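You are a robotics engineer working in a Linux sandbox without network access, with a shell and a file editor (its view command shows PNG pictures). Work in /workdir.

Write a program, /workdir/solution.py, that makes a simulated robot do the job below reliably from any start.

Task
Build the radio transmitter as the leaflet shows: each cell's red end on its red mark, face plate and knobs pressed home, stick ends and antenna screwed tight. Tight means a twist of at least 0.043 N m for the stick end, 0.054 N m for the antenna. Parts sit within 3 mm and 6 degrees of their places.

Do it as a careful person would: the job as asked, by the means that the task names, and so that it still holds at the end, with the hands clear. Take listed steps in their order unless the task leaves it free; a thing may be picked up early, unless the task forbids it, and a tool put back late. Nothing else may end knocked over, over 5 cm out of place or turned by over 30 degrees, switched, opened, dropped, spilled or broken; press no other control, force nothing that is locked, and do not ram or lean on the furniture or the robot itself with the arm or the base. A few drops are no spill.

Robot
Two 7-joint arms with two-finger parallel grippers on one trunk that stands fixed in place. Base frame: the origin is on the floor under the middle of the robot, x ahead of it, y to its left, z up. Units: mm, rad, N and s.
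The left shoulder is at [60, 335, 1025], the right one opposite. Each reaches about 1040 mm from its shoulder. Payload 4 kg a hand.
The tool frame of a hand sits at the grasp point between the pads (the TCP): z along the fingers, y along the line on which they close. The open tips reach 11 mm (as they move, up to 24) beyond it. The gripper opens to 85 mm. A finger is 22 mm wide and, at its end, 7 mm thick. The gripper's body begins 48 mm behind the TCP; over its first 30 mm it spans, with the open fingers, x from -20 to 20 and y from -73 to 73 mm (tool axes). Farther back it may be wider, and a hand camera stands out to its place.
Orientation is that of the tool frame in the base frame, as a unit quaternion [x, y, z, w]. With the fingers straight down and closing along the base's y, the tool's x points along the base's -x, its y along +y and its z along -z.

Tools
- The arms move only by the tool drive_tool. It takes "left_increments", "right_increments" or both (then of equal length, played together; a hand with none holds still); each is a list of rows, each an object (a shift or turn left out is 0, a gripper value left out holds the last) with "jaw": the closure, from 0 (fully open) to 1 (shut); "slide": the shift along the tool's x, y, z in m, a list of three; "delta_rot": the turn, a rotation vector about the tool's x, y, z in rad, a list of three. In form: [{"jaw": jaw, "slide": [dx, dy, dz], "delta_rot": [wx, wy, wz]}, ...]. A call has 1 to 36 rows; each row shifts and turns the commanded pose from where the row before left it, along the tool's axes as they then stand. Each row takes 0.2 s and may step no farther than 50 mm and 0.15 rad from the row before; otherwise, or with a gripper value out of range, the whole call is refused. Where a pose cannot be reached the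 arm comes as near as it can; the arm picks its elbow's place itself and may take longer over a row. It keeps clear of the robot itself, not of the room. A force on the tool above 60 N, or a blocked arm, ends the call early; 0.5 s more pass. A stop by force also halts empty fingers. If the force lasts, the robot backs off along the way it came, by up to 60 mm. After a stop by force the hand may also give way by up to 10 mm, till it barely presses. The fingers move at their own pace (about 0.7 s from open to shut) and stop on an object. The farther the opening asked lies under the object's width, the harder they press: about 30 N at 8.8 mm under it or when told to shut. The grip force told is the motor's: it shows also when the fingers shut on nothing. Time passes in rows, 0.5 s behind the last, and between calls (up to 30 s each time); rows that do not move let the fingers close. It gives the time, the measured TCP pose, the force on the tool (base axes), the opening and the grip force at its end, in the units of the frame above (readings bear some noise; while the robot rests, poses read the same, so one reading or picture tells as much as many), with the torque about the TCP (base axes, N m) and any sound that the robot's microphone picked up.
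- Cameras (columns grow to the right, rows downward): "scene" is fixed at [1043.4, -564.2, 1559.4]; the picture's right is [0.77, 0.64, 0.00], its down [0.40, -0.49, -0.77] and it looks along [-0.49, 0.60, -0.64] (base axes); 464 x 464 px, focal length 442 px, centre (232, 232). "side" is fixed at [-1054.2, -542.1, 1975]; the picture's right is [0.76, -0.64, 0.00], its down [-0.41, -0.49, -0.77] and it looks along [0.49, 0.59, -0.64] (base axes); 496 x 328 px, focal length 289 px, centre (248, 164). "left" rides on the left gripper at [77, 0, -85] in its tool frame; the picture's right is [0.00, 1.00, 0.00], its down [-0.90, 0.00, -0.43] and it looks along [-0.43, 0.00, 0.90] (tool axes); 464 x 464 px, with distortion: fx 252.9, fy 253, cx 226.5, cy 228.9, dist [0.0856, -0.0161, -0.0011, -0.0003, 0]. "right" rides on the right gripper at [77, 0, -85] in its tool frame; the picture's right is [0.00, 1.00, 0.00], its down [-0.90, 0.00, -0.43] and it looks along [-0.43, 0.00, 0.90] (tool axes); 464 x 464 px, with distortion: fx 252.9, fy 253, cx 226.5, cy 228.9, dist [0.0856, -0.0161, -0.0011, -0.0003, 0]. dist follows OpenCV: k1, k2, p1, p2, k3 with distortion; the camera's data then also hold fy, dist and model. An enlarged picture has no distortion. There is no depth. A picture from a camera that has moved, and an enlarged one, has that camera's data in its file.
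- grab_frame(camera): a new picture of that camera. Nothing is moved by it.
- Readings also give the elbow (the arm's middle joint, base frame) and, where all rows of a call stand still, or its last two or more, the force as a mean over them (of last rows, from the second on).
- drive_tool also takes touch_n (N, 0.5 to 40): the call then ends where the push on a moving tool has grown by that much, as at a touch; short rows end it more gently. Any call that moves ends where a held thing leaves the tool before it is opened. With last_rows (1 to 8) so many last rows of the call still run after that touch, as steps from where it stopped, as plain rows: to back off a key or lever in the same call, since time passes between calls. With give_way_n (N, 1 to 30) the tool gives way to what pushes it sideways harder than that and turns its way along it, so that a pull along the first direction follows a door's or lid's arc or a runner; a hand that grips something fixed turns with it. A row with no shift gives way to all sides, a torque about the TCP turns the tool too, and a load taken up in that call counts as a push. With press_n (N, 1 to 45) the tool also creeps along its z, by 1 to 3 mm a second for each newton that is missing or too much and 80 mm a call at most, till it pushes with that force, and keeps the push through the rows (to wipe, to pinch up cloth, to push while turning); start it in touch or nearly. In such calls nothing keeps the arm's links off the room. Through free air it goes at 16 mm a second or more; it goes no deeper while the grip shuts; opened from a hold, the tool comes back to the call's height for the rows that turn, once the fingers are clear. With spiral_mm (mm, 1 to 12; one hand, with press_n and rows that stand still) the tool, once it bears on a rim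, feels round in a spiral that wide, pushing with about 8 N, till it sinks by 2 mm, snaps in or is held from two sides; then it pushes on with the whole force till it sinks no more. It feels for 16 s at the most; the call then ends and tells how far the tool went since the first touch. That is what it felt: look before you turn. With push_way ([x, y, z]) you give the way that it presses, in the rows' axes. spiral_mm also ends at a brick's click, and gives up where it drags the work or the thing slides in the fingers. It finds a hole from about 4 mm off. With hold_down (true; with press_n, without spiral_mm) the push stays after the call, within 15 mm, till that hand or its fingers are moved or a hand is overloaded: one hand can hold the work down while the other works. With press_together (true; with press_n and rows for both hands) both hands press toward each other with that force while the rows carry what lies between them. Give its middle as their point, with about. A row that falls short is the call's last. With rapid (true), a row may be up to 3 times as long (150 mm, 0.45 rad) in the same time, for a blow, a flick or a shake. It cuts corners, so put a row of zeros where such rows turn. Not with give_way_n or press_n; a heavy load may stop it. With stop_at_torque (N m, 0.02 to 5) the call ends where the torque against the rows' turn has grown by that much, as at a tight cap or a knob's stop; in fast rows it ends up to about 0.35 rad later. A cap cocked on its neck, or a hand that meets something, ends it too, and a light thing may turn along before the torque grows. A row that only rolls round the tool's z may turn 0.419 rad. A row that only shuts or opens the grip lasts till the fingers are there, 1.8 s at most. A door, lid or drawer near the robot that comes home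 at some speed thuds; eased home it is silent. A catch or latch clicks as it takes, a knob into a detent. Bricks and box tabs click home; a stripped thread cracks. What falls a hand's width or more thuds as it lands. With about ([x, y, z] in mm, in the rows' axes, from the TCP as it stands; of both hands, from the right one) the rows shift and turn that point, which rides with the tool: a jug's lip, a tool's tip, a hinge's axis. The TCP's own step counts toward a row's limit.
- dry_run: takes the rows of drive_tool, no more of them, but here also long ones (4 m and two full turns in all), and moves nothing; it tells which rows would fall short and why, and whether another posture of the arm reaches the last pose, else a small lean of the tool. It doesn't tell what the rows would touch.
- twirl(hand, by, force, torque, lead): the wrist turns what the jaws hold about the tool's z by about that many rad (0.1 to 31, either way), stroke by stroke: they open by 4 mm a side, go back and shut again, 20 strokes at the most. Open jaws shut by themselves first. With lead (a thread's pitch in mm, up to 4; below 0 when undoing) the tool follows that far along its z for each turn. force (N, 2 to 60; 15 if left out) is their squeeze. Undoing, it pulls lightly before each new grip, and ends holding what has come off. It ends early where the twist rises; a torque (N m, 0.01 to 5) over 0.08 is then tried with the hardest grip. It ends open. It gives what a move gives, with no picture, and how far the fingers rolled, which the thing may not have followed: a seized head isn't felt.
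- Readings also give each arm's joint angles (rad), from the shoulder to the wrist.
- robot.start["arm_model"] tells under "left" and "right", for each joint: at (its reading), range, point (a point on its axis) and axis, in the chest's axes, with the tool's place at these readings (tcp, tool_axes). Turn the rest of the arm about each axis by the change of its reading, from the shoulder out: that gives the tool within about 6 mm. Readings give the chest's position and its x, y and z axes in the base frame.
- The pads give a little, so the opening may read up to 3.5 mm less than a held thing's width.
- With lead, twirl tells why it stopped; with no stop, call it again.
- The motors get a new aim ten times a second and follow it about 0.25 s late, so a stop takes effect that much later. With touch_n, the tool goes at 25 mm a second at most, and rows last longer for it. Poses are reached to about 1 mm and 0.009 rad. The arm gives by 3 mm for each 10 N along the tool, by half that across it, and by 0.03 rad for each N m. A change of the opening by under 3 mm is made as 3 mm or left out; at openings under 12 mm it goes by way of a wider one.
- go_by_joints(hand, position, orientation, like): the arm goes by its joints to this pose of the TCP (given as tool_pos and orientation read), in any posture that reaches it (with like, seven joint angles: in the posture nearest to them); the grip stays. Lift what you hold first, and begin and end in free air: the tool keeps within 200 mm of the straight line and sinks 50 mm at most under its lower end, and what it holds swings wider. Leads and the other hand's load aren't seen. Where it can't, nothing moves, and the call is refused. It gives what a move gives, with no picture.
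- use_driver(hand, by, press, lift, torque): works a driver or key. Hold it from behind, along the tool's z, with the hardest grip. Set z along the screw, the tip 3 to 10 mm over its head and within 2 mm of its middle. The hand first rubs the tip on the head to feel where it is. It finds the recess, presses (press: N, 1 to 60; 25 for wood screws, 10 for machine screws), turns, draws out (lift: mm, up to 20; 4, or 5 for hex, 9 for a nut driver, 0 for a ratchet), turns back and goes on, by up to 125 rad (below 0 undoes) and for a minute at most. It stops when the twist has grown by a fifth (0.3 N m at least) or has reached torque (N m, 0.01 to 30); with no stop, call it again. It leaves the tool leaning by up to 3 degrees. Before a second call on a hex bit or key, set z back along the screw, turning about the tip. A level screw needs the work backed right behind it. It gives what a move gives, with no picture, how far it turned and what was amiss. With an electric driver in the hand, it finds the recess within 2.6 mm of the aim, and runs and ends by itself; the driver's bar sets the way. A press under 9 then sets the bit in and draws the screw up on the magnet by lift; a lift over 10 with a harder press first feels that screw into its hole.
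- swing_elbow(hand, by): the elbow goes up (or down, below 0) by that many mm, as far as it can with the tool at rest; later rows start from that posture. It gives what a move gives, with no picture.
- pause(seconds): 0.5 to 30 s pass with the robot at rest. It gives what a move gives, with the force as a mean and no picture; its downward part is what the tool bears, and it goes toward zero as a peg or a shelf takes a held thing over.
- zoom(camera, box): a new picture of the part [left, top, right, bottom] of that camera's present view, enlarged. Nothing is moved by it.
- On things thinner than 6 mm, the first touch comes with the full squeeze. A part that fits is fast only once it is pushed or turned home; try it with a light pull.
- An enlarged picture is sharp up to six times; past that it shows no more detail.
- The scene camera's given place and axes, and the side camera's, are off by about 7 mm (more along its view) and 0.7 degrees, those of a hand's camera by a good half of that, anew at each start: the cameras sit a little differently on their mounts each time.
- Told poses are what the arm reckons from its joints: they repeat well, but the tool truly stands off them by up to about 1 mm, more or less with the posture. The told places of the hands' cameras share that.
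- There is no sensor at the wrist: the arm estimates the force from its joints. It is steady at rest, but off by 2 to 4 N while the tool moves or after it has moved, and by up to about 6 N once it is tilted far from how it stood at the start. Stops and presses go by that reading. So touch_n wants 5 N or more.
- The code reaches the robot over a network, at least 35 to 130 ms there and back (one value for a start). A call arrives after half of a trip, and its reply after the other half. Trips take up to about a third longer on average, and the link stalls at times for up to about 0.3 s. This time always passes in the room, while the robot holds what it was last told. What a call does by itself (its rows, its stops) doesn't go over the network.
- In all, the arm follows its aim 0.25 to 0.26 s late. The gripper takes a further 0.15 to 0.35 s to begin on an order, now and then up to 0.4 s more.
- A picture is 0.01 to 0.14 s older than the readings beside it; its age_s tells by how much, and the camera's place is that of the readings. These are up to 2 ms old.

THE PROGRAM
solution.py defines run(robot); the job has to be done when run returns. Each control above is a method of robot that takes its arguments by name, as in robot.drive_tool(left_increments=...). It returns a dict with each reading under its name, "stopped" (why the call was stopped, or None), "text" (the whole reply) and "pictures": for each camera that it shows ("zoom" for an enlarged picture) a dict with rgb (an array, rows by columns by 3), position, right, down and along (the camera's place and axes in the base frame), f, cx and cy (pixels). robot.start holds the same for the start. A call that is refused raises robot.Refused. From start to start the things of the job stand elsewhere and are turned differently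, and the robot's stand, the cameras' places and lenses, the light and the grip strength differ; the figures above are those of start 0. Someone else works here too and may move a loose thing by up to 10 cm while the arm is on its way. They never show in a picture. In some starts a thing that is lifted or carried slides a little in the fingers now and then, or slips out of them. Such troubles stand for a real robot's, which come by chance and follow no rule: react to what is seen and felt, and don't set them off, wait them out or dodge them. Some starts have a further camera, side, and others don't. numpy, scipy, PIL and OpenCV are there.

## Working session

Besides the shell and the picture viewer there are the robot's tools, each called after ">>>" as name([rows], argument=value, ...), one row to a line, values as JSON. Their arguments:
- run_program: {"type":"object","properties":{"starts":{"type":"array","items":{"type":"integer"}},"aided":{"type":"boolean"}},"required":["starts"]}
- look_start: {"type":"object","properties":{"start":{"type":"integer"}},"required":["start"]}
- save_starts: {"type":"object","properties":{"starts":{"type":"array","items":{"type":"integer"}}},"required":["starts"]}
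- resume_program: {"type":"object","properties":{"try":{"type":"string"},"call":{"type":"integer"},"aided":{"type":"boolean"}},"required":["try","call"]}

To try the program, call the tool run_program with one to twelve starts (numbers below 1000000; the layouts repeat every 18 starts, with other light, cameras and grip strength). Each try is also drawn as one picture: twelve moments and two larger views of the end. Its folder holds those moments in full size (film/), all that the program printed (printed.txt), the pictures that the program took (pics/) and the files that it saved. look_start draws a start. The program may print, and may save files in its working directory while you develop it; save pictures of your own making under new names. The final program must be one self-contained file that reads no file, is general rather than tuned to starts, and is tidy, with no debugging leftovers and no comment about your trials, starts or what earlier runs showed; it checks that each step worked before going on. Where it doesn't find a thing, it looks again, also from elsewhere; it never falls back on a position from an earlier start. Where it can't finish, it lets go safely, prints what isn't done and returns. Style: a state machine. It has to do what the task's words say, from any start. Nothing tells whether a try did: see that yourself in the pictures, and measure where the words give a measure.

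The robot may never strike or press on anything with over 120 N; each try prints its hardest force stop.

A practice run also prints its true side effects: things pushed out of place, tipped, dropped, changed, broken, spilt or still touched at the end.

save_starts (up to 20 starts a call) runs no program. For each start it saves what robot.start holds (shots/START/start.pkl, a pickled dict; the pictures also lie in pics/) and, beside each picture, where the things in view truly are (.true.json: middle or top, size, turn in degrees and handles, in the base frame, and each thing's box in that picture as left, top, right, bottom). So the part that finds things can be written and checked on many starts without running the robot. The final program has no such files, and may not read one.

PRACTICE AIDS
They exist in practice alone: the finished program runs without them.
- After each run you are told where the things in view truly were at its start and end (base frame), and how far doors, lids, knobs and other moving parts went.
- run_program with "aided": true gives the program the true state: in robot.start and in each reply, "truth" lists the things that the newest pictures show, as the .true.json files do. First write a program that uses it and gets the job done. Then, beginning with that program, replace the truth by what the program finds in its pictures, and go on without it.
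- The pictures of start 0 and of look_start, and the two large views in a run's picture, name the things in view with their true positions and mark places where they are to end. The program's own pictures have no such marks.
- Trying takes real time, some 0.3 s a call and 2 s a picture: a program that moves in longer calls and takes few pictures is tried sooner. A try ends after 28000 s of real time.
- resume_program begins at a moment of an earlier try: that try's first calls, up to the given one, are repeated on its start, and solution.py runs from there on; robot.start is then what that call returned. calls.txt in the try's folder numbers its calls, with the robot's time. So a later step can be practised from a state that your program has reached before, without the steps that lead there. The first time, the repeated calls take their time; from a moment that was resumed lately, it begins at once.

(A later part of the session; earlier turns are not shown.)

View /workdir/v/m1.png

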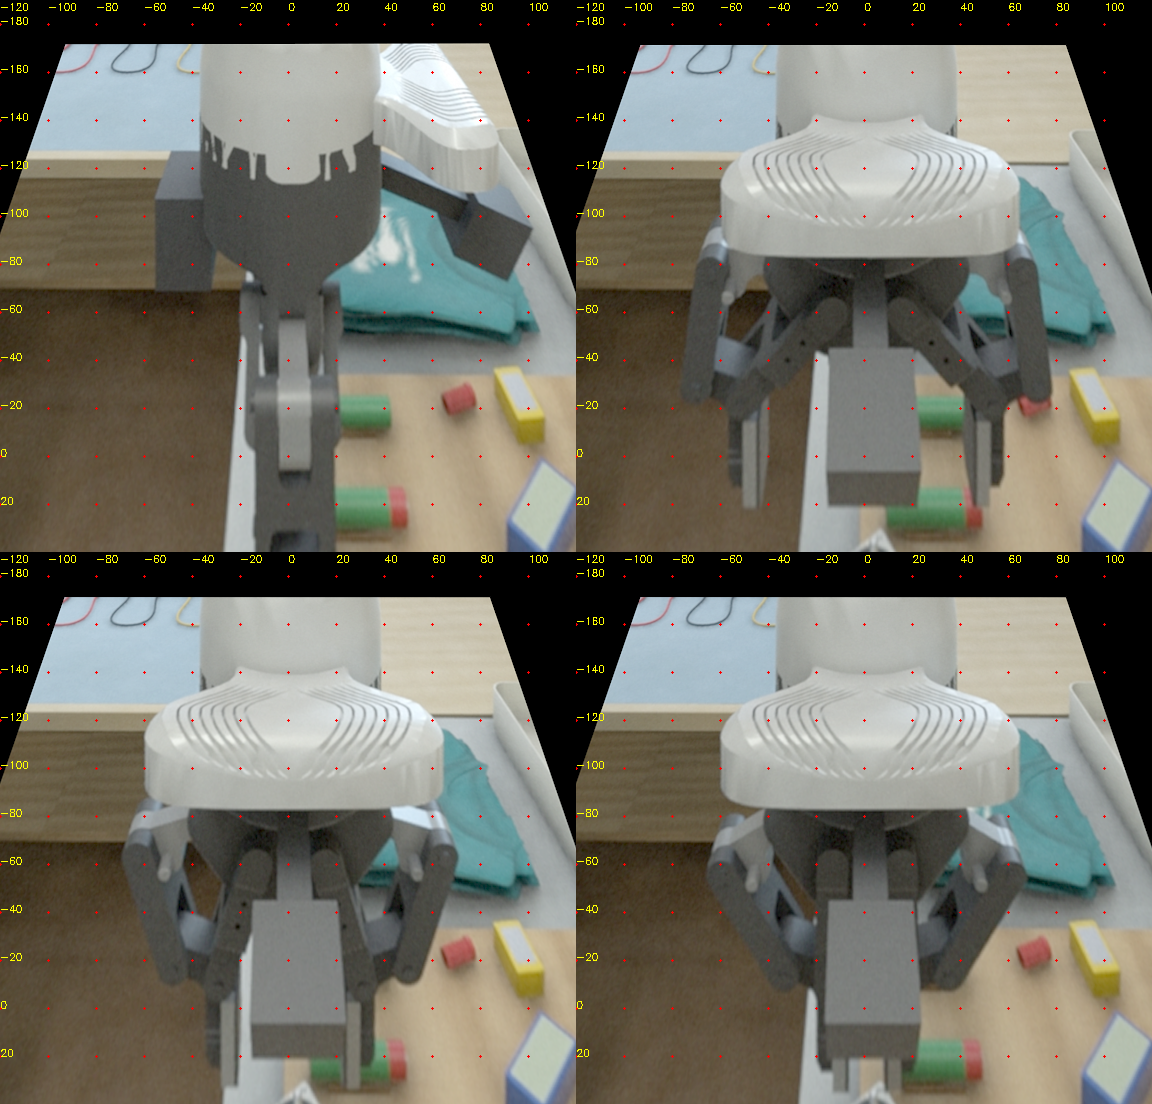

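```bash
mkdir -p /workdir/src; cd /workdir/src; cat > a_base.py <<'EOF'
"""Builds the radio transmitter with a two-armed robot.

Lengths are in mm. A pose is a 4x4 matrix. The frame of a part has its origin in the middle of the
face that is lowest once it is fitted (a cell: its minus end), with z pointing into the part.
"""
from dataclasses import dataclass, field
from itertools import product

import cv2
import numpy as np
from numpy.linalg import inv, norm
from scipy.ndimage import gaussian_filter1d, map_coordinates
from scipy.spatial.transform import Rotation

X, Y, Z = np.eye(3)


class Setback(Exception):
    """A step did not go as planned and has to be taken up again."""


# ---------------------------------------------------------------- geometry

def frame(rotation, position):
    pose = np.eye(4)
    pose[:3, :3], pose[:3, 3] = rotation, position
    return pose


def shift(*offset):
    return frame(np.eye(3), np.ravel(offset))


def spin(axis, degrees):
    return frame(cv2.Rodrigues(np.radians(degrees) * np.asarray(axis, float))[0], 0)


def nudge(vector):
    """The pose of a shift (mm) followed by a rotation vector (degrees)."""
    return frame(spin(vector[3:], 1)[:3, :3], vector[:3])


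def about(point, motion):
    return shift(point) @ motion @ shift(-np.asarray(point, float))


def moved(pose, points):
    return points @ np.swapaxes(pose[..., :3, :3], -1, -2) + pose[..., None, :3, 3]


def at(pose, point):
    return pose[..., :3, :3] @ np.asarray(point, float) + pose[..., :3, 3]


def unit(vector):
    return vector / np.maximum(norm(vector, axis=-1, keepdims=True), 1e-9)


def turn_of(pose):
    return Rotation.from_matrix(pose[:3, :3]).as_rotvec()


def angle_between(a, b):
    return np.degrees(np.arccos(np.clip((unit(a) * unit(b)).sum(-1), -1, 1)))


def swing(a, b):
    """The shortest rotation that takes the direction a to b."""
    axis = np.cross(a, b)
    return spin(unit(axis if norm(axis) > 1e-6 else np.cross(a, [0.6, 0.8, 0.01])), angle_between(a, b))


def blend(a, b, share):
    step = inv(a) @ b
    return a @ nudge(share * np.r_[step[:3, 3], np.degrees(turn_of(step))])


def line(a, b, stride=40.0, turn=0.13):
    """Poses from a (left out) to b, at most a stride and a turn (rad) apart."""
    step = inv(a) @ b
    count = int(np.ceil(max(norm(step[:3, 3]) / stride, norm(turn_of(step)) / turn, 1)))
    return [blend(a, b, (i + 1) / count) for i in range(count)]


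def wrapped(angle):
    return (angle + np.pi) % (2 * np.pi) - np.pi


def block(x, y, z, spacing):
    """Points on the skin of a box that is given by its three ranges."""
    axes = [np.linspace(low, high, int(np.ceil(abs(high - low) / spacing)) + 1) for low, high in (x, y, z)]
    points = np.array(list(product(*axes)))
    return points[np.isclose(points[:, :, None], [x, y, z]).any((1, 2))]


def corners(x, y, z):
    return np.array(list(product(x, y, z)), float)


def ring(radius, z, count=24, centre=(0, 0)):
    angles = np.arange(count) * 2 * np.pi / count
    return np.c_[centre[0] + radius * np.cos(angles), centre[1] + radius * np.sin(angles), np.full(count, z)]


def lathe(*profile, centre=(0, 0)):
    return np.vstack([ring(radius, z, 36, centre) for radius, z in profile])


EOF
cat > d_arm.py <<'EOF'
# ---------------------------------------------------------------- the arms

SWIVEL = np.radians(25)


def tip_length(width):
    """How far the finger tips stand beyond the TCP at this opening."""
    return np.sqrt(57.5 ** 2 - (width / 2 - 5.7) ** 2) - 32.7


def finger_points(width):
    tip, half = tip_length(width), width / 2
    one = np.vstack([block((-11, 11), (half, half + 7), (tip - 20, tip), 5.5),
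                     block((-11, 11), (half + 7, half + 12.5), (tip - 31, tip - 9), 7.5)])
    return np.vstack([one, one * [1, -1, 1]])


def hand_points(width):
    tip, half = tip_length(width), width / 2
    knuckle = block((-16, 16), (half + 10, half + 30), (tip - 55, tip - 36), 16)
    return np.vstack([knuckle, knuckle * [1, -1, 1], block((-18, 18), (-70, 70), (-70, -50), 20),
                      block((-54, -36), (-14, 14), (-120, -76), 20), block((66, 98), (-13, 13), (-105, -77), 17),
                      block((40, 86), (-44, 44), (-150, -122), 25), ring(38, -90, 12), ring(45, -180, 12)])


class Chain:
    """Closed-form inverse kinematics of an arm with a ball shoulder and a ball wrist."""

    def __init__(self, model, chest):
        points, axes = np.array(model['point'], float), np.array(model['axis'], float)
        tool = np.array(model['tool_axes'], float).T
        self.shoulder = np.r_[points[0, :2], points[1, 2]] + chest
        self.upper, self.fore = norm(points[3] - points[1]), norm(points[5] - points[3])
        self.hand = norm(model['tcp'] - points[5])
        for i in range(6, -1, -1):
            back = spin(axes[i], -np.degrees(model['at'][i]))[:3, :3]
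            axes[i + 1:], tool = axes[i + 1:] @ back.T, back @ tool
        self.signs = np.round([axes[i, 1 if i % 2 else 2] for i in range(7)])
        self.tool = np.round(tool)

    @staticmethod
    def euler(m):
        return (np.arctan2(m[..., 1, 2], m[..., 0, 2]), np.arccos(np.clip(m[..., 2, 2], -1, 1)),
                np.arctan2(m[..., 2, 1], -m[..., 2, 0]))

    def posture(self, poses):
        """The joint angles at these poses, and the distance from the shoulder to the wrist."""
        way = poses[..., :3, 3] - self.hand * poses[..., :3, 2] - self.shoulder
        span, way = norm(way, axis=-1, keepdims=True), unit(way)
        up = unit(Z - way * way[..., 2:])
        bend = up * np.cos(SWIVEL) + np.sign(self.shoulder[1]) * np.cross(up, way) * np.sin(SWIVEL)
        reach = np.clip(span, 150, self.upper + self.fore - 0.1)
        along = (self.upper ** 2 - self.fore ** 2 + reach ** 2) / (2 * reach)
        elbow = along * way + np.sqrt(self.upper ** 2 - along ** 2) * bend
        upper, fore, hinge = unit(elbow), unit(reach * way - elbow), np.cross(bend, way)
        q1, q2, q3 = self.euler(np.stack([np.cross(hinge, upper), hinge, upper], -1))
        q5, q6, q7 = self.euler(np.stack([np.cross(hinge, fore), hinge, fore], -2) @ poses[..., :3, :3] @ self.tool.T)
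        flip = abs(q5) > 2.1
        q5, q6, q7 = wrapped(q5 + np.pi * flip), np.where(flip, -q6, q6), wrapped(q7 + np.pi * flip)
        q4 = np.radians(angle_between(upper, fore))
        return np.stack([q1, q2, q3, q4, q5, q6, q7], -1) * self.signs, span[..., 0]

    def strain(self, poses):
        """How awkward these poses are; infinite where they should not be used."""
        joints, span = self.posture(poses)
        q5, q6, q7 = np.moveaxis(abs(joints[..., 4:]), -1, 0)
        spare = self.upper + self.fore - span
        excess = np.stack([(60 - spare) / 45, (400 - span) / 80, (q5 - 1.3) / 0.7, (0.6 - q6) / 0.4,
                           (q6 - 1.6) / 0.3, (q7 - 2.3) / 0.55])
        return np.where(excess.max(0) > 1, np.inf, (np.maximum(excess, 0) ** 2).sum(0))

    def track(self, joints, poses):
        """The wrist's three joints, followed without a break from these angles through the poses."""
        wrists = [joints[4:]]
        for wrist in self.posture(np.array(poses))[0][:, 4:]:
            steps = wrapped(np.array([wrist, wrist * [1, -1, 1] + [np.pi, 0, np.pi]]) - wrists[-1])
            wrists.append(wrists[-1] + steps[abs(steps).sum(1).argmin()])
        return np.array(wrists)


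class Arm:
    def __init__(self, robot, side):
        self.robot, self.side = robot, side
        self.chain = Chain(robot.start['arm_model'][side], robot.start['chest position'])
        self.heard = ''
        self.read(robot.start)
        self.aim = self.pose
        self.told_mount = inv(self.pose) @ camera_pose(robot.start['pictures'][side])
        self.mount = self.told_mount
        outward = np.sign(self.chain.shoulder[1])
        self.rest = shift(self.chain.shoulder + [390, 50 * outward, -25]) @ spin(Z, 150 * outward) @ spin(Y, 180)

    def read(self, reply):
        rotation = Rotation.from_quat(reply[self.side + '_orientation']).as_matrix()
        self.pose = frame(rotation, reply[self.side + '_tool_pos'])
        self.joints = np.array(reply[self.side + '_joint angles'])
        self.width = reply[self.side + '_width']
        self.heard += ' '.join(text for text in reply['text'].split('\n') if text.startswith('heard'))

    def follow(self, steps, **options):
        """Plays poses and openings (numbers) in turn; tells whether a touch or a search ended it."""
        for first in range(0, len(steps), 36):
            rows = []
            for step in steps[first:first + 36]:
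                if np.ndim(step):
                    change, self.aim = inv(self.aim) @ step, step
                    rows.append({'slide': (change[:3, 3] / 1000).tolist(), 'delta_rot': turn_of(change).tolist()})
                else:
                    rows.append({'jaw': float(np.clip(1 - step / 85, 0, 1))})
            try:
                reply = self.robot.drive_tool(**{self.side + '_increments': rows}, **options)
            except self.robot.Refused as refusal:
                self.aim = self.pose
                raise Setback(f'a move was refused: {refusal}')
            self.read(reply)
            short = 'out of reach' in reply['text']
            felt = 'touch_n' in options or 'press_n' in options
            self.aim = blend(self.aim, self.pose, 1 if short or reply['stopped'] or 'press_n' in options else 0.4)
            if short or (reply['stopped'] and not felt):
                raise Setback(f"the {self.side} arm {reply['stopped'] or 'fell short'}")
            if reply['stopped']:
                return True
        return False

    def go(self, goal, stride=40.0, **options):
        return self.follow(line(self.aim, goal, stride), **options)

    def grip(self, width):
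        self.follow([width])

    def press(self, force, steps=None, **options):
        """Pushes straight down with this force, at rest or through the given poses."""
        way = (-Z @ self.aim[:3, :3]).tolist()
        return self.follow(steps or [self.aim] * 5, press_n=force, push_way=way, **options)

    def jump(self, goal):
        """Goes by the joints, into the posture that the plans count on."""
        try:
            reply = self.robot.go_by_joints(
                hand=self.side, position=goal[:3, 3].tolist(), like=self.chain.posture(goal)[0].tolist(),
                orientation=Rotation.from_matrix(goal[:3, :3]).as_quat().tolist())
        except self.robot.Refused as refusal:
            raise Setback(f'a move was refused: {refusal}')
        self.read(reply)
        self.aim = self.pose if reply['stopped'] else goal
        if reply['stopped']:
            raise Setback(f"the {self.side} arm {reply['stopped']}")

    def glide(self, start, goal):
        """A straight path that leaves the wrist in its planned posture, or None."""
        lean = swing(start[:3, 2], goal[:3, 2])
        roll = np.degrees(turn_of(inv(lean @ start) @ goal)[2])
        for turn in (roll, roll - 360 * np.sign(roll)):
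            tilt = turn_of(lean)
            count = int(max(norm(goal[:3, 3] - start[:3, 3]) / 40, (norm(tilt) + abs(np.radians(turn))) / 0.13)) + 1
            path = [frame((spin(tilt, np.degrees(t)) @ start @ spin(Z, turn * t))[:3, :3],
                          (1 - t) * start[:3, 3] + t * goal[:3, 3]) for t in np.arange(1, count + 1) / count]
            wrists = self.chain.track(self.joints, path)
            if (abs(wrists).max(0) < [2.6, 1.98, 2.97]).all() and abs(np.diff(wrists, axis=0)).max() < 0.8 \
                    and abs(wrists[-1] - self.chain.posture(goal)[0][4:]).max() < 0.1:
                return path
        return None

    def picture(self, point=None, size=None):
        """An undistorted picture of the whole view, or of a square of this size round the point."""
        box = [0, 0, PIXELS, PIXELS]
        if point is not None:
            lens = self.robot.start['pictures'][self.side]
            x, y, depth = at(inv(self.pose @ self.mount), point)
            half = np.clip(lens['f'] * size / depth / 2, PIXELS / 12 + 1, PIXELS / 2)
            middle = np.clip(lens['f'] * np.array([x, y]) / depth + [lens['cx'], lens['cy']], half, PIXELS - half)
            box = np.r_[middle - half, middle + half].astype(int).tolist()
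        return View(self, self.robot.zoom(camera=self.side, box=box)['pictures']['zoom'])

    def viewpoints(self, point, direction, distance):
        """The tool poses, one for each roll, at which the camera sees the point along this direction."""
        camera = shift(point - distance * unit(direction)) @ swing(Z, unit(direction))
        return np.array([camera @ spin(Z, roll) @ spin(X, -8) @ inv(self.mount) for roll in range(0, 360, 15)])


EOF
cat > ../dev/collect.py <<'EOF'
import pickle, time
exec(open('/workdir/src/a_base.py').read()); 
PIXELS=464
def camera_pose(picture):
    u, _, vt = np.linalg.svd(np.c_[picture['right'], picture['down'], picture['along']])
    return frame(u @ vt, picture['position'])
class View:
    def __init__(s,arm,pic): s.pic=dict(pic,side=arm.side,width=arm.width,told_mount=arm.told_mount,pose=arm.pose)
exec(open('/workdir/src/d_arm.py').read())
np.set_printoptions(precision=2,suppress=True,linewidth=200)
def run(robot):
    log=open('log.txt','w'); data={}
    arms={s:Arm(robot,s) for s in('left','right')}
    T={}
    def clock(): return robot.pause(seconds=0.5)['time']
    def travel(A,goal):
        path=A.glide(A.aim,goal)
        t=A.t
        if path: A.follow(path)
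        else: A.jump(goal)
        print(A.side,'glide' if path else 'JUMP','%.1f'%(A.t-t),'dq',A.joints-A.chain.posture(goal)[0],'q',A.joints[4:],'e',A.pose[:3,3]-goal[:3,3],file=log,flush=True)
    rd=Arm.read
    def read(s,r): rd(s,r); s.t=r['time']
    Arm.read=read
    def look(A,P,d,dist):
        c=A.viewpoints(np.array(P,float),np.array(d,float),dist)
        cost=A.chain.strain(c)+0.5*abs(A.chain.posture(c)[0][:,4:]-A.joints[4:]).sum(1)+np.where(c[:,2,3]<870,np.inf,0)
        if not np.isfinite(cost.min()): print('no view',P,d,file=log); return False
        travel(A,c[cost.argmin()]); return True
    def keep(name,v): data[name]=v.pic
    for A in arms.values(): A.t=0; A.jump(A.rest); print(A.joints,file=log)
    truth={}
    def note():
        r=robot.grab_frame(camera='scene')
    things=[]
    def add(ts):
        for t in ts or []:
            if not any(t['name']==u['name'] and norm(np.array(t['centre'])-u['centre'])<12 for u in things): things.append(t)
    add(robot.start['truth'])
    zoom=robot.zoom
    for s,A in arms.items():
        sg=1 if s=='left' else -1; h=s[0]
        tool=spin(Y,-25)@spin(Z,180)@spin(Y,180)
        travel(A,shift(560,sg*260,950)@tool)
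        for w in (85,14):
            A.grip(w); keep(f'{h}_fing{w}',A.picture(at(A.pose,[0,0,0]),135 if w>50 else 70))
        A.grip(85)
        for i,y in enumerate((260,130,0)):
            travel(A,shift(620,sg*y,960)@tool); keep(f'{h}_ov{i}',A.picture()); add(robot.grab_frame(camera=s).get('truth'))
        y0=[t for t in things if t['name']=='face plate'][0]['centre'][1]-205
        C=np.array([685,y0,770.])
        for i,(yaw,tow,off,dist) in enumerate(((180,0,0,270),(90,-20,0,300),(10,0,0,300),(260,-20,0,300))):
            R=spin(Z,sg*tow)@spin(Y,-25 if i!=2 else -12)@spin(Z,sg*(yaw-tow))@spin(Y,180)
            cam=R@A.mount; ray=cam[:3,:3]@[0,-np.sin(0.14),np.cos(0.14)]
            g=shift(C-dist*ray-cam[:3,3])@R
            if np.isfinite(A.chain.strain(g)): travel(A,g); keep(f'{h}_case{i}',A.picture(C,250))
        names={}
        for t in list(things):
            n=t['name'].split()[-1] if t['name'].split()[0] not in('radio','display','menu','trim') else t['name'].split()[0]
            if n not in('radio','display','menu','trim','gimbal','cell','end','antenna','plate'): continue
            P=np.array(t['centre']); names[n]=names.get(n,-1)+1
            if (P[1]>y0+20)!=(sg>0): continue
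            way=unit((P-A.chain.shoulder)*[1,1,0]); side=np.cross(Z,way); size={'plate':260,'antenna':150,'cell':130,'gimbal':120,'display':110}.get(n,90)
            for j,d in enumerate([-Z+0.25*side+0.1*way,-Z-0.25*side+0.1*way]+([-Z+0.9*way] if t['tilt']>30 else [])):
                if look(A,P,d,300 if j<2 else 260): keep(f'{n}{names[n]}_{j}',A.picture(P,size)); data[f'{n}{names[n]}_{j}']['thing']=t
        travel(A,A.rest)
    data['things']=things; data['start']={k:v for k,v in robot.start.items()}
    pickle.dump(data,open('data.pkl','wb'))
EOF
cp ../dev/collect.py ../solution.py
```

```text
(no output)
```

>>> run_program(starts=[7,12], aided=true)

```text
start 7: the program ran to its end; ended at 148 s after 106 calls; force stops 0; side effects: none; picture: runs/017_start7/film.png
truly, at the start (base frame, mm): stick gimbal middle [530.0, 90.0, 778.0], turned 95.0 degrees; stick gimbal middle [765.0, -170.0, 778.0], turned -94.0 degrees; radio module middle [839.0, -155.0, 751.0], turned 15.0 degrees; display module middle [719.0, -225.0, 765.0], turned -12.0 degrees; round cell middle [570.0, -154.0, 761.0], turned 0.0 degrees; round cell middle [570.0, -216.0, 761.0], turned -180.0 degrees; stick end middle [507.0, 170.0, 747.0], turned -175.0 degrees; stick end middle [660.0, -184.0, 759.0], turned -138.0 degrees; trim knob middle [497.0, 309.0, 748.0], turned 90.0 degrees; trim knob middle [530.0, 269.0, 760.0], turned -173.0 degrees; face plate middle [710.0, 250.0, 774.0], turned -90.0 degrees; menu knob middle [842.0, 70.0, 748.0], turned 31.0 degrees; antenna middle [780.0, -227.0, 796.0], turned -90.0 degrees; transmitter case middle [685.0, 45.0, 775.0], turned -90.0 degrees; transmitter building board middle [665.0, 45.0, 752.0],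 turned -90.0 degrees; gear grease jar middle [590.0, 420.0, 769.0], turned -90.0 degrees
truly, at the end (base frame, mm): stick gimbal middle [530.0, 90.0, 778.0], turned 95.0 degrees; stick gimbal middle [765.0, -170.0, 778.0], turned -94.0 degrees; radio module middle [839.0, -155.0, 751.0], turned 15.0 degrees; display module middle [719.0, -225.0, 765.0], turned -12.0 degrees; round cell middle [570.0, -154.0, 761.0], turned 0.0 degrees; round cell middle [570.0, -216.0, 761.0], turned -180.0 degrees; stick end middle [660.0, -184.0, 759.0], turned -138.0 degrees; trim knob middle [530.0, 269.0, 760.0], turned -173.0 degrees; face plate middle [710.0, 250.0, 774.0], turned -90.0 degrees; menu knob middle [842.0, 70.0, 748.0], turned 31.0 degrees; antenna middle [780.0, -227.0, 796.0], turned -90.0 degrees; gear grease jar middle [590.0, 420.0, 769.0], turned -90.0 degrees; folded teal t-shirt middle [638.0, -385.0, 771.0], turned -89.0 degrees; canopy polish bottle middle [665.0, 420.0, 789.0], turned -90.0 degrees; folded teal t-shirt middle [647.0, -392.0, 750.0], turned -91.0 degrees; bearing oil bottle middle [740.0, 420.0, 780.0], turned -90.0 degrees

start 12: the program ran to its end; ended at 161 s after 109 calls; force stops 0; side effects: none; picture: runs/017_start12/film.png
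truly, at the start (base frame, mm): stick gimbal middle [522.0, -43.0, 778.0], turned 109.0 degrees; stick gimbal middle [782.0, -265.0, 778.0], turned 56.0 degrees; radio module middle [705.0, -320.0, 762.0], turned -6.0 degrees; display module middle [696.0, -256.0, 765.0], turned 170.0 degrees; round cell middle [570.0, -254.0, 761.0], turned 0.0 degrees; round cell middle [570.0, -316.0, 761.0], turned -180.0 degrees; stick end middle [822.0, -191.0, 752.0], turned -126.0 degrees; stick end middle [633.0, -346.0, 759.0], turned -35.0 degrees; trim knob middle [558.0, 265.0, 748.0], turned -2.0 degrees; trim knob middle [533.0, -155.0, 760.0], turned 46.0 degrees; face plate middle [710.0, 150.0, 774.0], turned -90.0 degrees; menu knob middle [666.0, -171.0, 760.0], turned 103.0 degrees; antenna middle [780.0, -327.0, 796.0], turned -90.0 degrees; folded teal t-shirt middle [638.0, -485.0, 771.0], turned -89.0 degrees; folded teal t-shirt middle [647.0, -492.0, 750.0], turned -91.0 degrees; transmitter building board middle [665.0, -55.0, 752.0], turned -90.0 degrees
truly, at the end (base frame, mm): stick gimbal middle [522.0, -43.0, 778.0], turned 109.0 degrees; stick gimbal middle [782.0, -265.0, 778.0], turned 56.0 degrees; radio module middle [705.0, -320.0, 762.0], turned -6.0 degrees; display module middle [696.0, -256.0, 765.0], turned 170.0 degrees; round cell middle [570.0, -254.0, 761.0], turned 0.0 degrees; round cell middle [570.0, -316.0, 761.0], turned -180.0 degrees; stick end middle [822.0, -191.0, 752.0], turned -126.0 degrees; stick end middle [633.0, -346.0, 759.0], turned -35.0 degrees; trim knob middle [558.0, 265.0, 748.0], turned -2.0 degrees; face plate middle [710.0, 150.0, 774.0], turned -90.0 degrees; menu knob middle [666.0, -171.0, 760.0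], turned 103.0 degrees; antenna middle [780.0, -327.0, 796.0], turned -90.0 degrees; gear grease jar middle [590.0, 320.0, 769.0], turned -90.0 degrees; canopy polish bottle middle [665.0, 320.0, 789.0], turned -90.0 degrees; folded teal t-shirt middle [638.0, -485.0, 771.0], turned -89.0 degrees; folded teal t-shirt middle [647.0, -492.0, 750.0], turned -91.0 degrees
```

```bash
cd /workdir/runs; ls; cut -c1-150 017_start12/log.txt | head -42
```

```text
002_start0
003_start0
004_start0
004_start10
004_start13
004_start7
005_start0
006_start0
007_start0
008_start0
009_start0
010_start0
011_start0
012_start0
013_start0
014_start0
015_start0
016_start0
017_start12
017_start7
[-0.87  0.44 -1.06  1.7   0.41  1.25  0.24]
[-0.87  0.44 -1.05  1.7   0.4   1.24  0.25]
left glide 11.4 dq [ 0.19 -0.06  0.29 -0.02 -0.19 -0.1   0.17] q [ 0.69  0.59 -0.79] e [ 0.5  0.3 -0.5]
left glide 0.9 dq [ 0.1  -0.02  0.16 -0.02 -0.11 -0.05  0.09] q [ 0.68  0.69 -0.71] e [ 0.3 -0.8 -0.7]
left glide 1.6 dq [ 0.09 -0.02  0.15 -0.02 -0.09 -0.05  0.07] q [ 0.76  0.82 -0.99] e [-0.2  0.8 -0.5]
left glide 1.7 dq [ 0.04 -0.    0.07 -0.01 -0.05 -0.03  0.03] q [ 0.8   1.   -1.12] e [-1.4 -0.3 -0.2]
left glide 1.1 dq [ 0.02  0.01  0.04 -0.02 -0.03 -0.01  0.02] q [ 0.85  1.03 -1.2 ] e [-0.52 -0.25 -0.18]
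left glide 3.2 dq [-0.11  0.1  -0.25 -0.02  0.23  0.11 -0.12] q [0.99 0.99 0.29] e [-0.54  0.23  0.56]
left glide 3.3 dq [-0.12  0.14 -0.56 -0.02  0.49  0.15 -0.15] q [1.05 1.53 1.96] e [-0.47 -0.81 -0.2 ]
left glide 8.0 dq [ 0.17 -0.05  0.32 -0.01 -0.28 -0.1   0.19] q [ 0.49  0.75 -2.34] e [0.26 0.56 0.23]
left glide 2.5 dq [ 0.3  -0.09  0.49 -0.   -0.22 -0.2   0.18] q [ 0.74  1.18 -2.19] e [-0.4   1.17  0.9 ]
left glide 2.3 dq [ 0.29 -0.08  0.47 -0.01 -0.27 -0.08  0.24] q [ 0.24  1.06 -1.9 ] e [-0.06 -0.87  0.59]
left glide 9.4 dq [-0.1   0.21 -0.25 -0.03  0.17  0.25 -0.13] q [1.36 0.79 1.93] e [-0.68 -1.07  0.12]
left glide 3.6 dq [-0.11  0.11 -0.43 -0.02  0.37  0.08 -0.15] q [0.72 1.5  1.26] e [ 0.53  0.33 -0.54]
left glide 2.4 dq [-0.16  0.2  -0.59 -0.03  0.57  0.04 -0.32] q [0.42 1.24 1.09] e [0.15 0.8  0.7 ]
left glide 2.8 dq [ 0.07 -0.01  0.11 -0.03 -0.03 -0.01  0.04] q [0.34 1.22 0.3 ] e [0.2 0.9 0.6]
right glide 51.7 dq [ 0.21 -0.07  0.31 -0.02 -0.21 -0.1   0.19] q [ 0.67  0.59 -0.77] e [-0.2  0.   0.6]
right glide 1.0 dq [ 0.1  -0.02  0.16 -0.02 -0.11 -0.05  0.09] q [ 0.68  0.7  -0.71] e [ 0.2  0.8 -0.8]
right glide 1.5 dq [ 0.09 -0.02  0.15 -0.02 -0.09 -0.05  0.07] q [ 0.76  0.82 -0.98] e [ 0.6 -1.2  0.3]
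right glide 1.6 dq [ 0.04  0.    0.07 -0.02 -0.04 -0.02  0.03] q [ 0.81  1.   -1.13] e [-0.6  0.3 -0.1]
right glide 1.2 dq [ 0.07 -0.02  0.13 -0.01 -0.09 -0.05  0.06] q [ 0.83  0.84 -1.15] e [-0.57  0.24  0.75]
right glide 3.3 dq [-0.11  0.12 -0.25 -0.02  0.23  0.12 -0.14] q [0.98 0.87 0.38] e [-0.28  0.38 -0.36]
right glide 3.4 dq [-0.18  0.21 -0.59 -0.03  0.49  0.22 -0.22] q [1.05 1.44 1.94] e [-0.16 -0.5  -0.4 ]
right glide 7.8 dq [ 0.26 -0.08  0.43 -0.01 -0.39 -0.11  0.31] q [ 0.35  0.61 -2.09] e [-0.74 -0.36  0.56]
right glide 1.7 dq [ 0.14 -0.04  0.28 -0.01 -0.16 -0.05  0.12] q [ 0.3   1.27 -2.01] e [-0.45  0.12 -0.33]
right glide 3.0 dq [ 0.2  -0.06  0.32 -0.01 -0.13 -0.14  0.1 ] q [ 0.89  1.14 -1.8 ] e [ 0.84 -0.7  -0.24]
right glide 3.1 dq [ 0.04 -0.    0.13 -0.01 -0.11 -0.02  0.06] q [ 0.38  1.31 -1.39] e [ 0.25 -0.56 -0.62]
right glide 2.4 dq [ 0.13 -0.03  0.31 -0.01 -0.23 -0.11  0.09] q [ 0.76  1.24 -1.34] e [-0.25  0.16 -0.14]
right glide 2.0 dq [ 0.13 -0.04  0.25 -0.01 -0.19 -0.06  0.13] q [ 0.34  0.95 -1.28] e [-0.09  1.42 -0.19]
right glide 2.4 dq [ 0.2  -0.05  0.33 -0.02 -0.2  -0.14  0.13] q [ 0.84  0.93 -1.1 ] e [ 0.41  0.2  -0.92]
right glide 2.2 dq [ 0.07 -0.02  0.13 -0.01 -0.11 -0.03  0.09] q [ 0.39  0.8  -0.93] e [-0.06 -0.27  0.3 ]
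right glide 2.5 dq [ 0.12 -0.03  0.19 -0.02 -0.11 -0.08  0.08] q [ 0.85  0.87 -0.69] e [ 0.38  0.62 -0.36]
right glide 2.0 dq [ 0.14 -0.05  0.22 -0.01 -0.19 -0.04  0.19] q [ 0.24  0.53 -0.48] e [-1.12  0.89 -0.12]
right glide 2.4 dq [ 0.2  -0.07  0.31 -0.02 -0.15 -0.12  0.15] q [ 0.77  0.69 -0.41] e [ 0.49 -0.9  -0.03]
right glide 2.5 dq [ 0.09 -0.02  0.14 -0.02 -0.12 -0.02  0.13] q [ 0.21  0.52 -0.27] e [ 0.26 -0.13 -0.19]
right glide 2.5 dq [ 0.18 -0.06  0.28 -0.02 -0.15 -0.09  0.14] q [ 0.69  0.7  -0.18] e [-0.39  0.07 -0.26]
right glide 3.0 dq [-0.09  0.09 -0.26 -0.02  0.29  0.05 -0.16] q [ 0.5   0.93 -0.23] e [-0.08 -0.3  -0.36]
right glide 3.0 dq [-0.03  0.04 -0.1  -0.02  0.1   0.03 -0.04] q [ 0.8   1.06 -0.05] e [ 0.2  -0.67 -0.13]
right glide 5.2 dq [-0.21  0.26 -0.61 -0.02  0.76  0.26 -0.45] q [1.1  0.87 2.05] e [-0.07  1.17  0.23]
right JUMP 4.4 dq [ 0.01  0.01  0.01 -0.02 -0.01  0.    0.01] q [-0.15  1.27  1.94] e [ 0.03 -0.13  1.02]
right glide 3.0 dq [ 0.06 -0.01  0.15 -0.01 -0.1  -0.02  0.06] q [0.27 1.41 1.86] e [-0.63 -0.57  0.14]
right glide 3.1 dq [ 0.18 -0.06  0.28 -0.01 -0.25 -0.11  0.22] q [0.69 0.42 2.49] e [-0.53  0.2   0.57]
```

```bash
cd /workdir; ls; ls src dev runs | head -80; cat src/a_base.py
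```

```text
dev
pics
runs
shots
solution.py
src
start0
v
dev:
__pycache__
base.py
collect.py
dv.py
ex.py
geo1.py
geo2.py
geo3.py
kin.py
mont.py
p_case.pkl
p_case2.pkl
t1.py
t2.py
xarm.py

runs:
002_start0
003_start0
004_start0
004_start10
004_start13
004_start7
005_start0
006_start0
007_start0
008_start0
009_start0
010_start0
011_start0
012_start0
013_start0
014_start0
015_start0
016_start0
017_start12
017_start7

src:
a_base.py
d_arm.py
"""Builds the radio transmitter with a two-armed robot.

Lengths are in mm. A pose is a 4x4 matrix. The frame of a part has its origin in the middle of the
face that is lowest once it is fitted (a cell: its minus end), with z pointing into the part.
"""
from dataclasses import dataclass, field
from itertools import product

import cv2
import numpy as np
from numpy.linalg import inv, norm
from scipy.ndimage import gaussian_filter1d, map_coordinates
from scipy.spatial.transform import Rotation

X, Y, Z = np.eye(3)


class Setback(Exception):
    """A step did not go as planned and has to be taken up again."""


# ---------------------------------------------------------------- geometry

def frame(rotation, position):
    pose = np.eye(4)
    pose[:3, :3], pose[:3, 3] = rotation, position
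    return pose


def shift(*offset):
    return frame(np.eye(3), np.ravel(offset))


def spin(axis, degrees):
    return frame(cv2.Rodrigues(np.radians(degrees) * np.asarray(axis, float))[0], 0)


def nudge(vector):
    """The pose of a shift (mm) followed by a rotation vector (degrees)."""
    return frame(spin(vector[3:], 1)[:3, :3], vector[:3])


def about(point, motion):
    return shift(point) @ motion @ shift(-np.asarray(point, float))


def moved(pose, points):
    return points @ np.swapaxes(pose[..., :3, :3], -1, -2) + pose[..., None, :3, 3]


def at(pose, point):
    return pose[..., :3, :3] @ np.asarray(point, float) + pose[..., :3, 3]


def unit(vector):
    return vector / np.maximum(norm(vector, axis=-1, keepdims=True), 1e-9)


def turn_of(pose):
    return Rotation.from_matrix(pose[:3, :3]).as_rotvec()


def angle_between(a, b):
    return np.degrees(np.arccos(np.clip((unit(a) * unit(b)).sum(-1), -1, 1)))


def swing(a, b):
    """The shortest rotation that takes the direction a to b."""
    axis = np.cross(a, b)
    return spin(unit(axis if norm(axis) > 1e-6 else np.cross(a, [0.6, 0.8, 0.01])), angle_between(a, b))


def blend(a, b, share):
    step = inv(a) @ b
    return a @ nudge(share * np.r_[step[:3, 3], np.degrees(turn_of(step))])


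def line(a, b, stride=40.0, turn=0.13):
    """Poses from a (left out) to b, at most a stride and a turn (rad) apart."""
    step = inv(a) @ b
    count = int(np.ceil(max(norm(step[:3, 3]) / stride, norm(turn_of(step)) / turn, 1)))
    return [blend(a, b, (i + 1) / count) for i in range(count)]


def wrapped(angle):
    return (angle + np.pi) % (2 * np.pi) - np.pi


def block(x, y, z, spacing):
    """Points on the skin of a box that is given by its three ranges."""
    axes = [np.linspace(low, high, int(np.ceil(abs(high - low) / spacing)) + 1) for low, high in (x, y, z)]
    points = np.array(list(product(*axes)))
    return points[np.isclose(points[:, :, None], [x, y, z]).any((1, 2))]


def corners(x, y, z):
    return np.array(list(product(x, y, z)), float)


def ring(radius, z, count=24, centre=(0, 0)):
    angles = np.arange(count) * 2 * np.pi / count
    return np.c_[centre[0] + radius * np.cos(angles), centre[1] + radius * np.sin(angles), np.full(count, z)]


def lathe(*profile, centre=(0, 0)):
    return np.vstack([ring(radius, z, 36, centre) for radius, z in profile])
```

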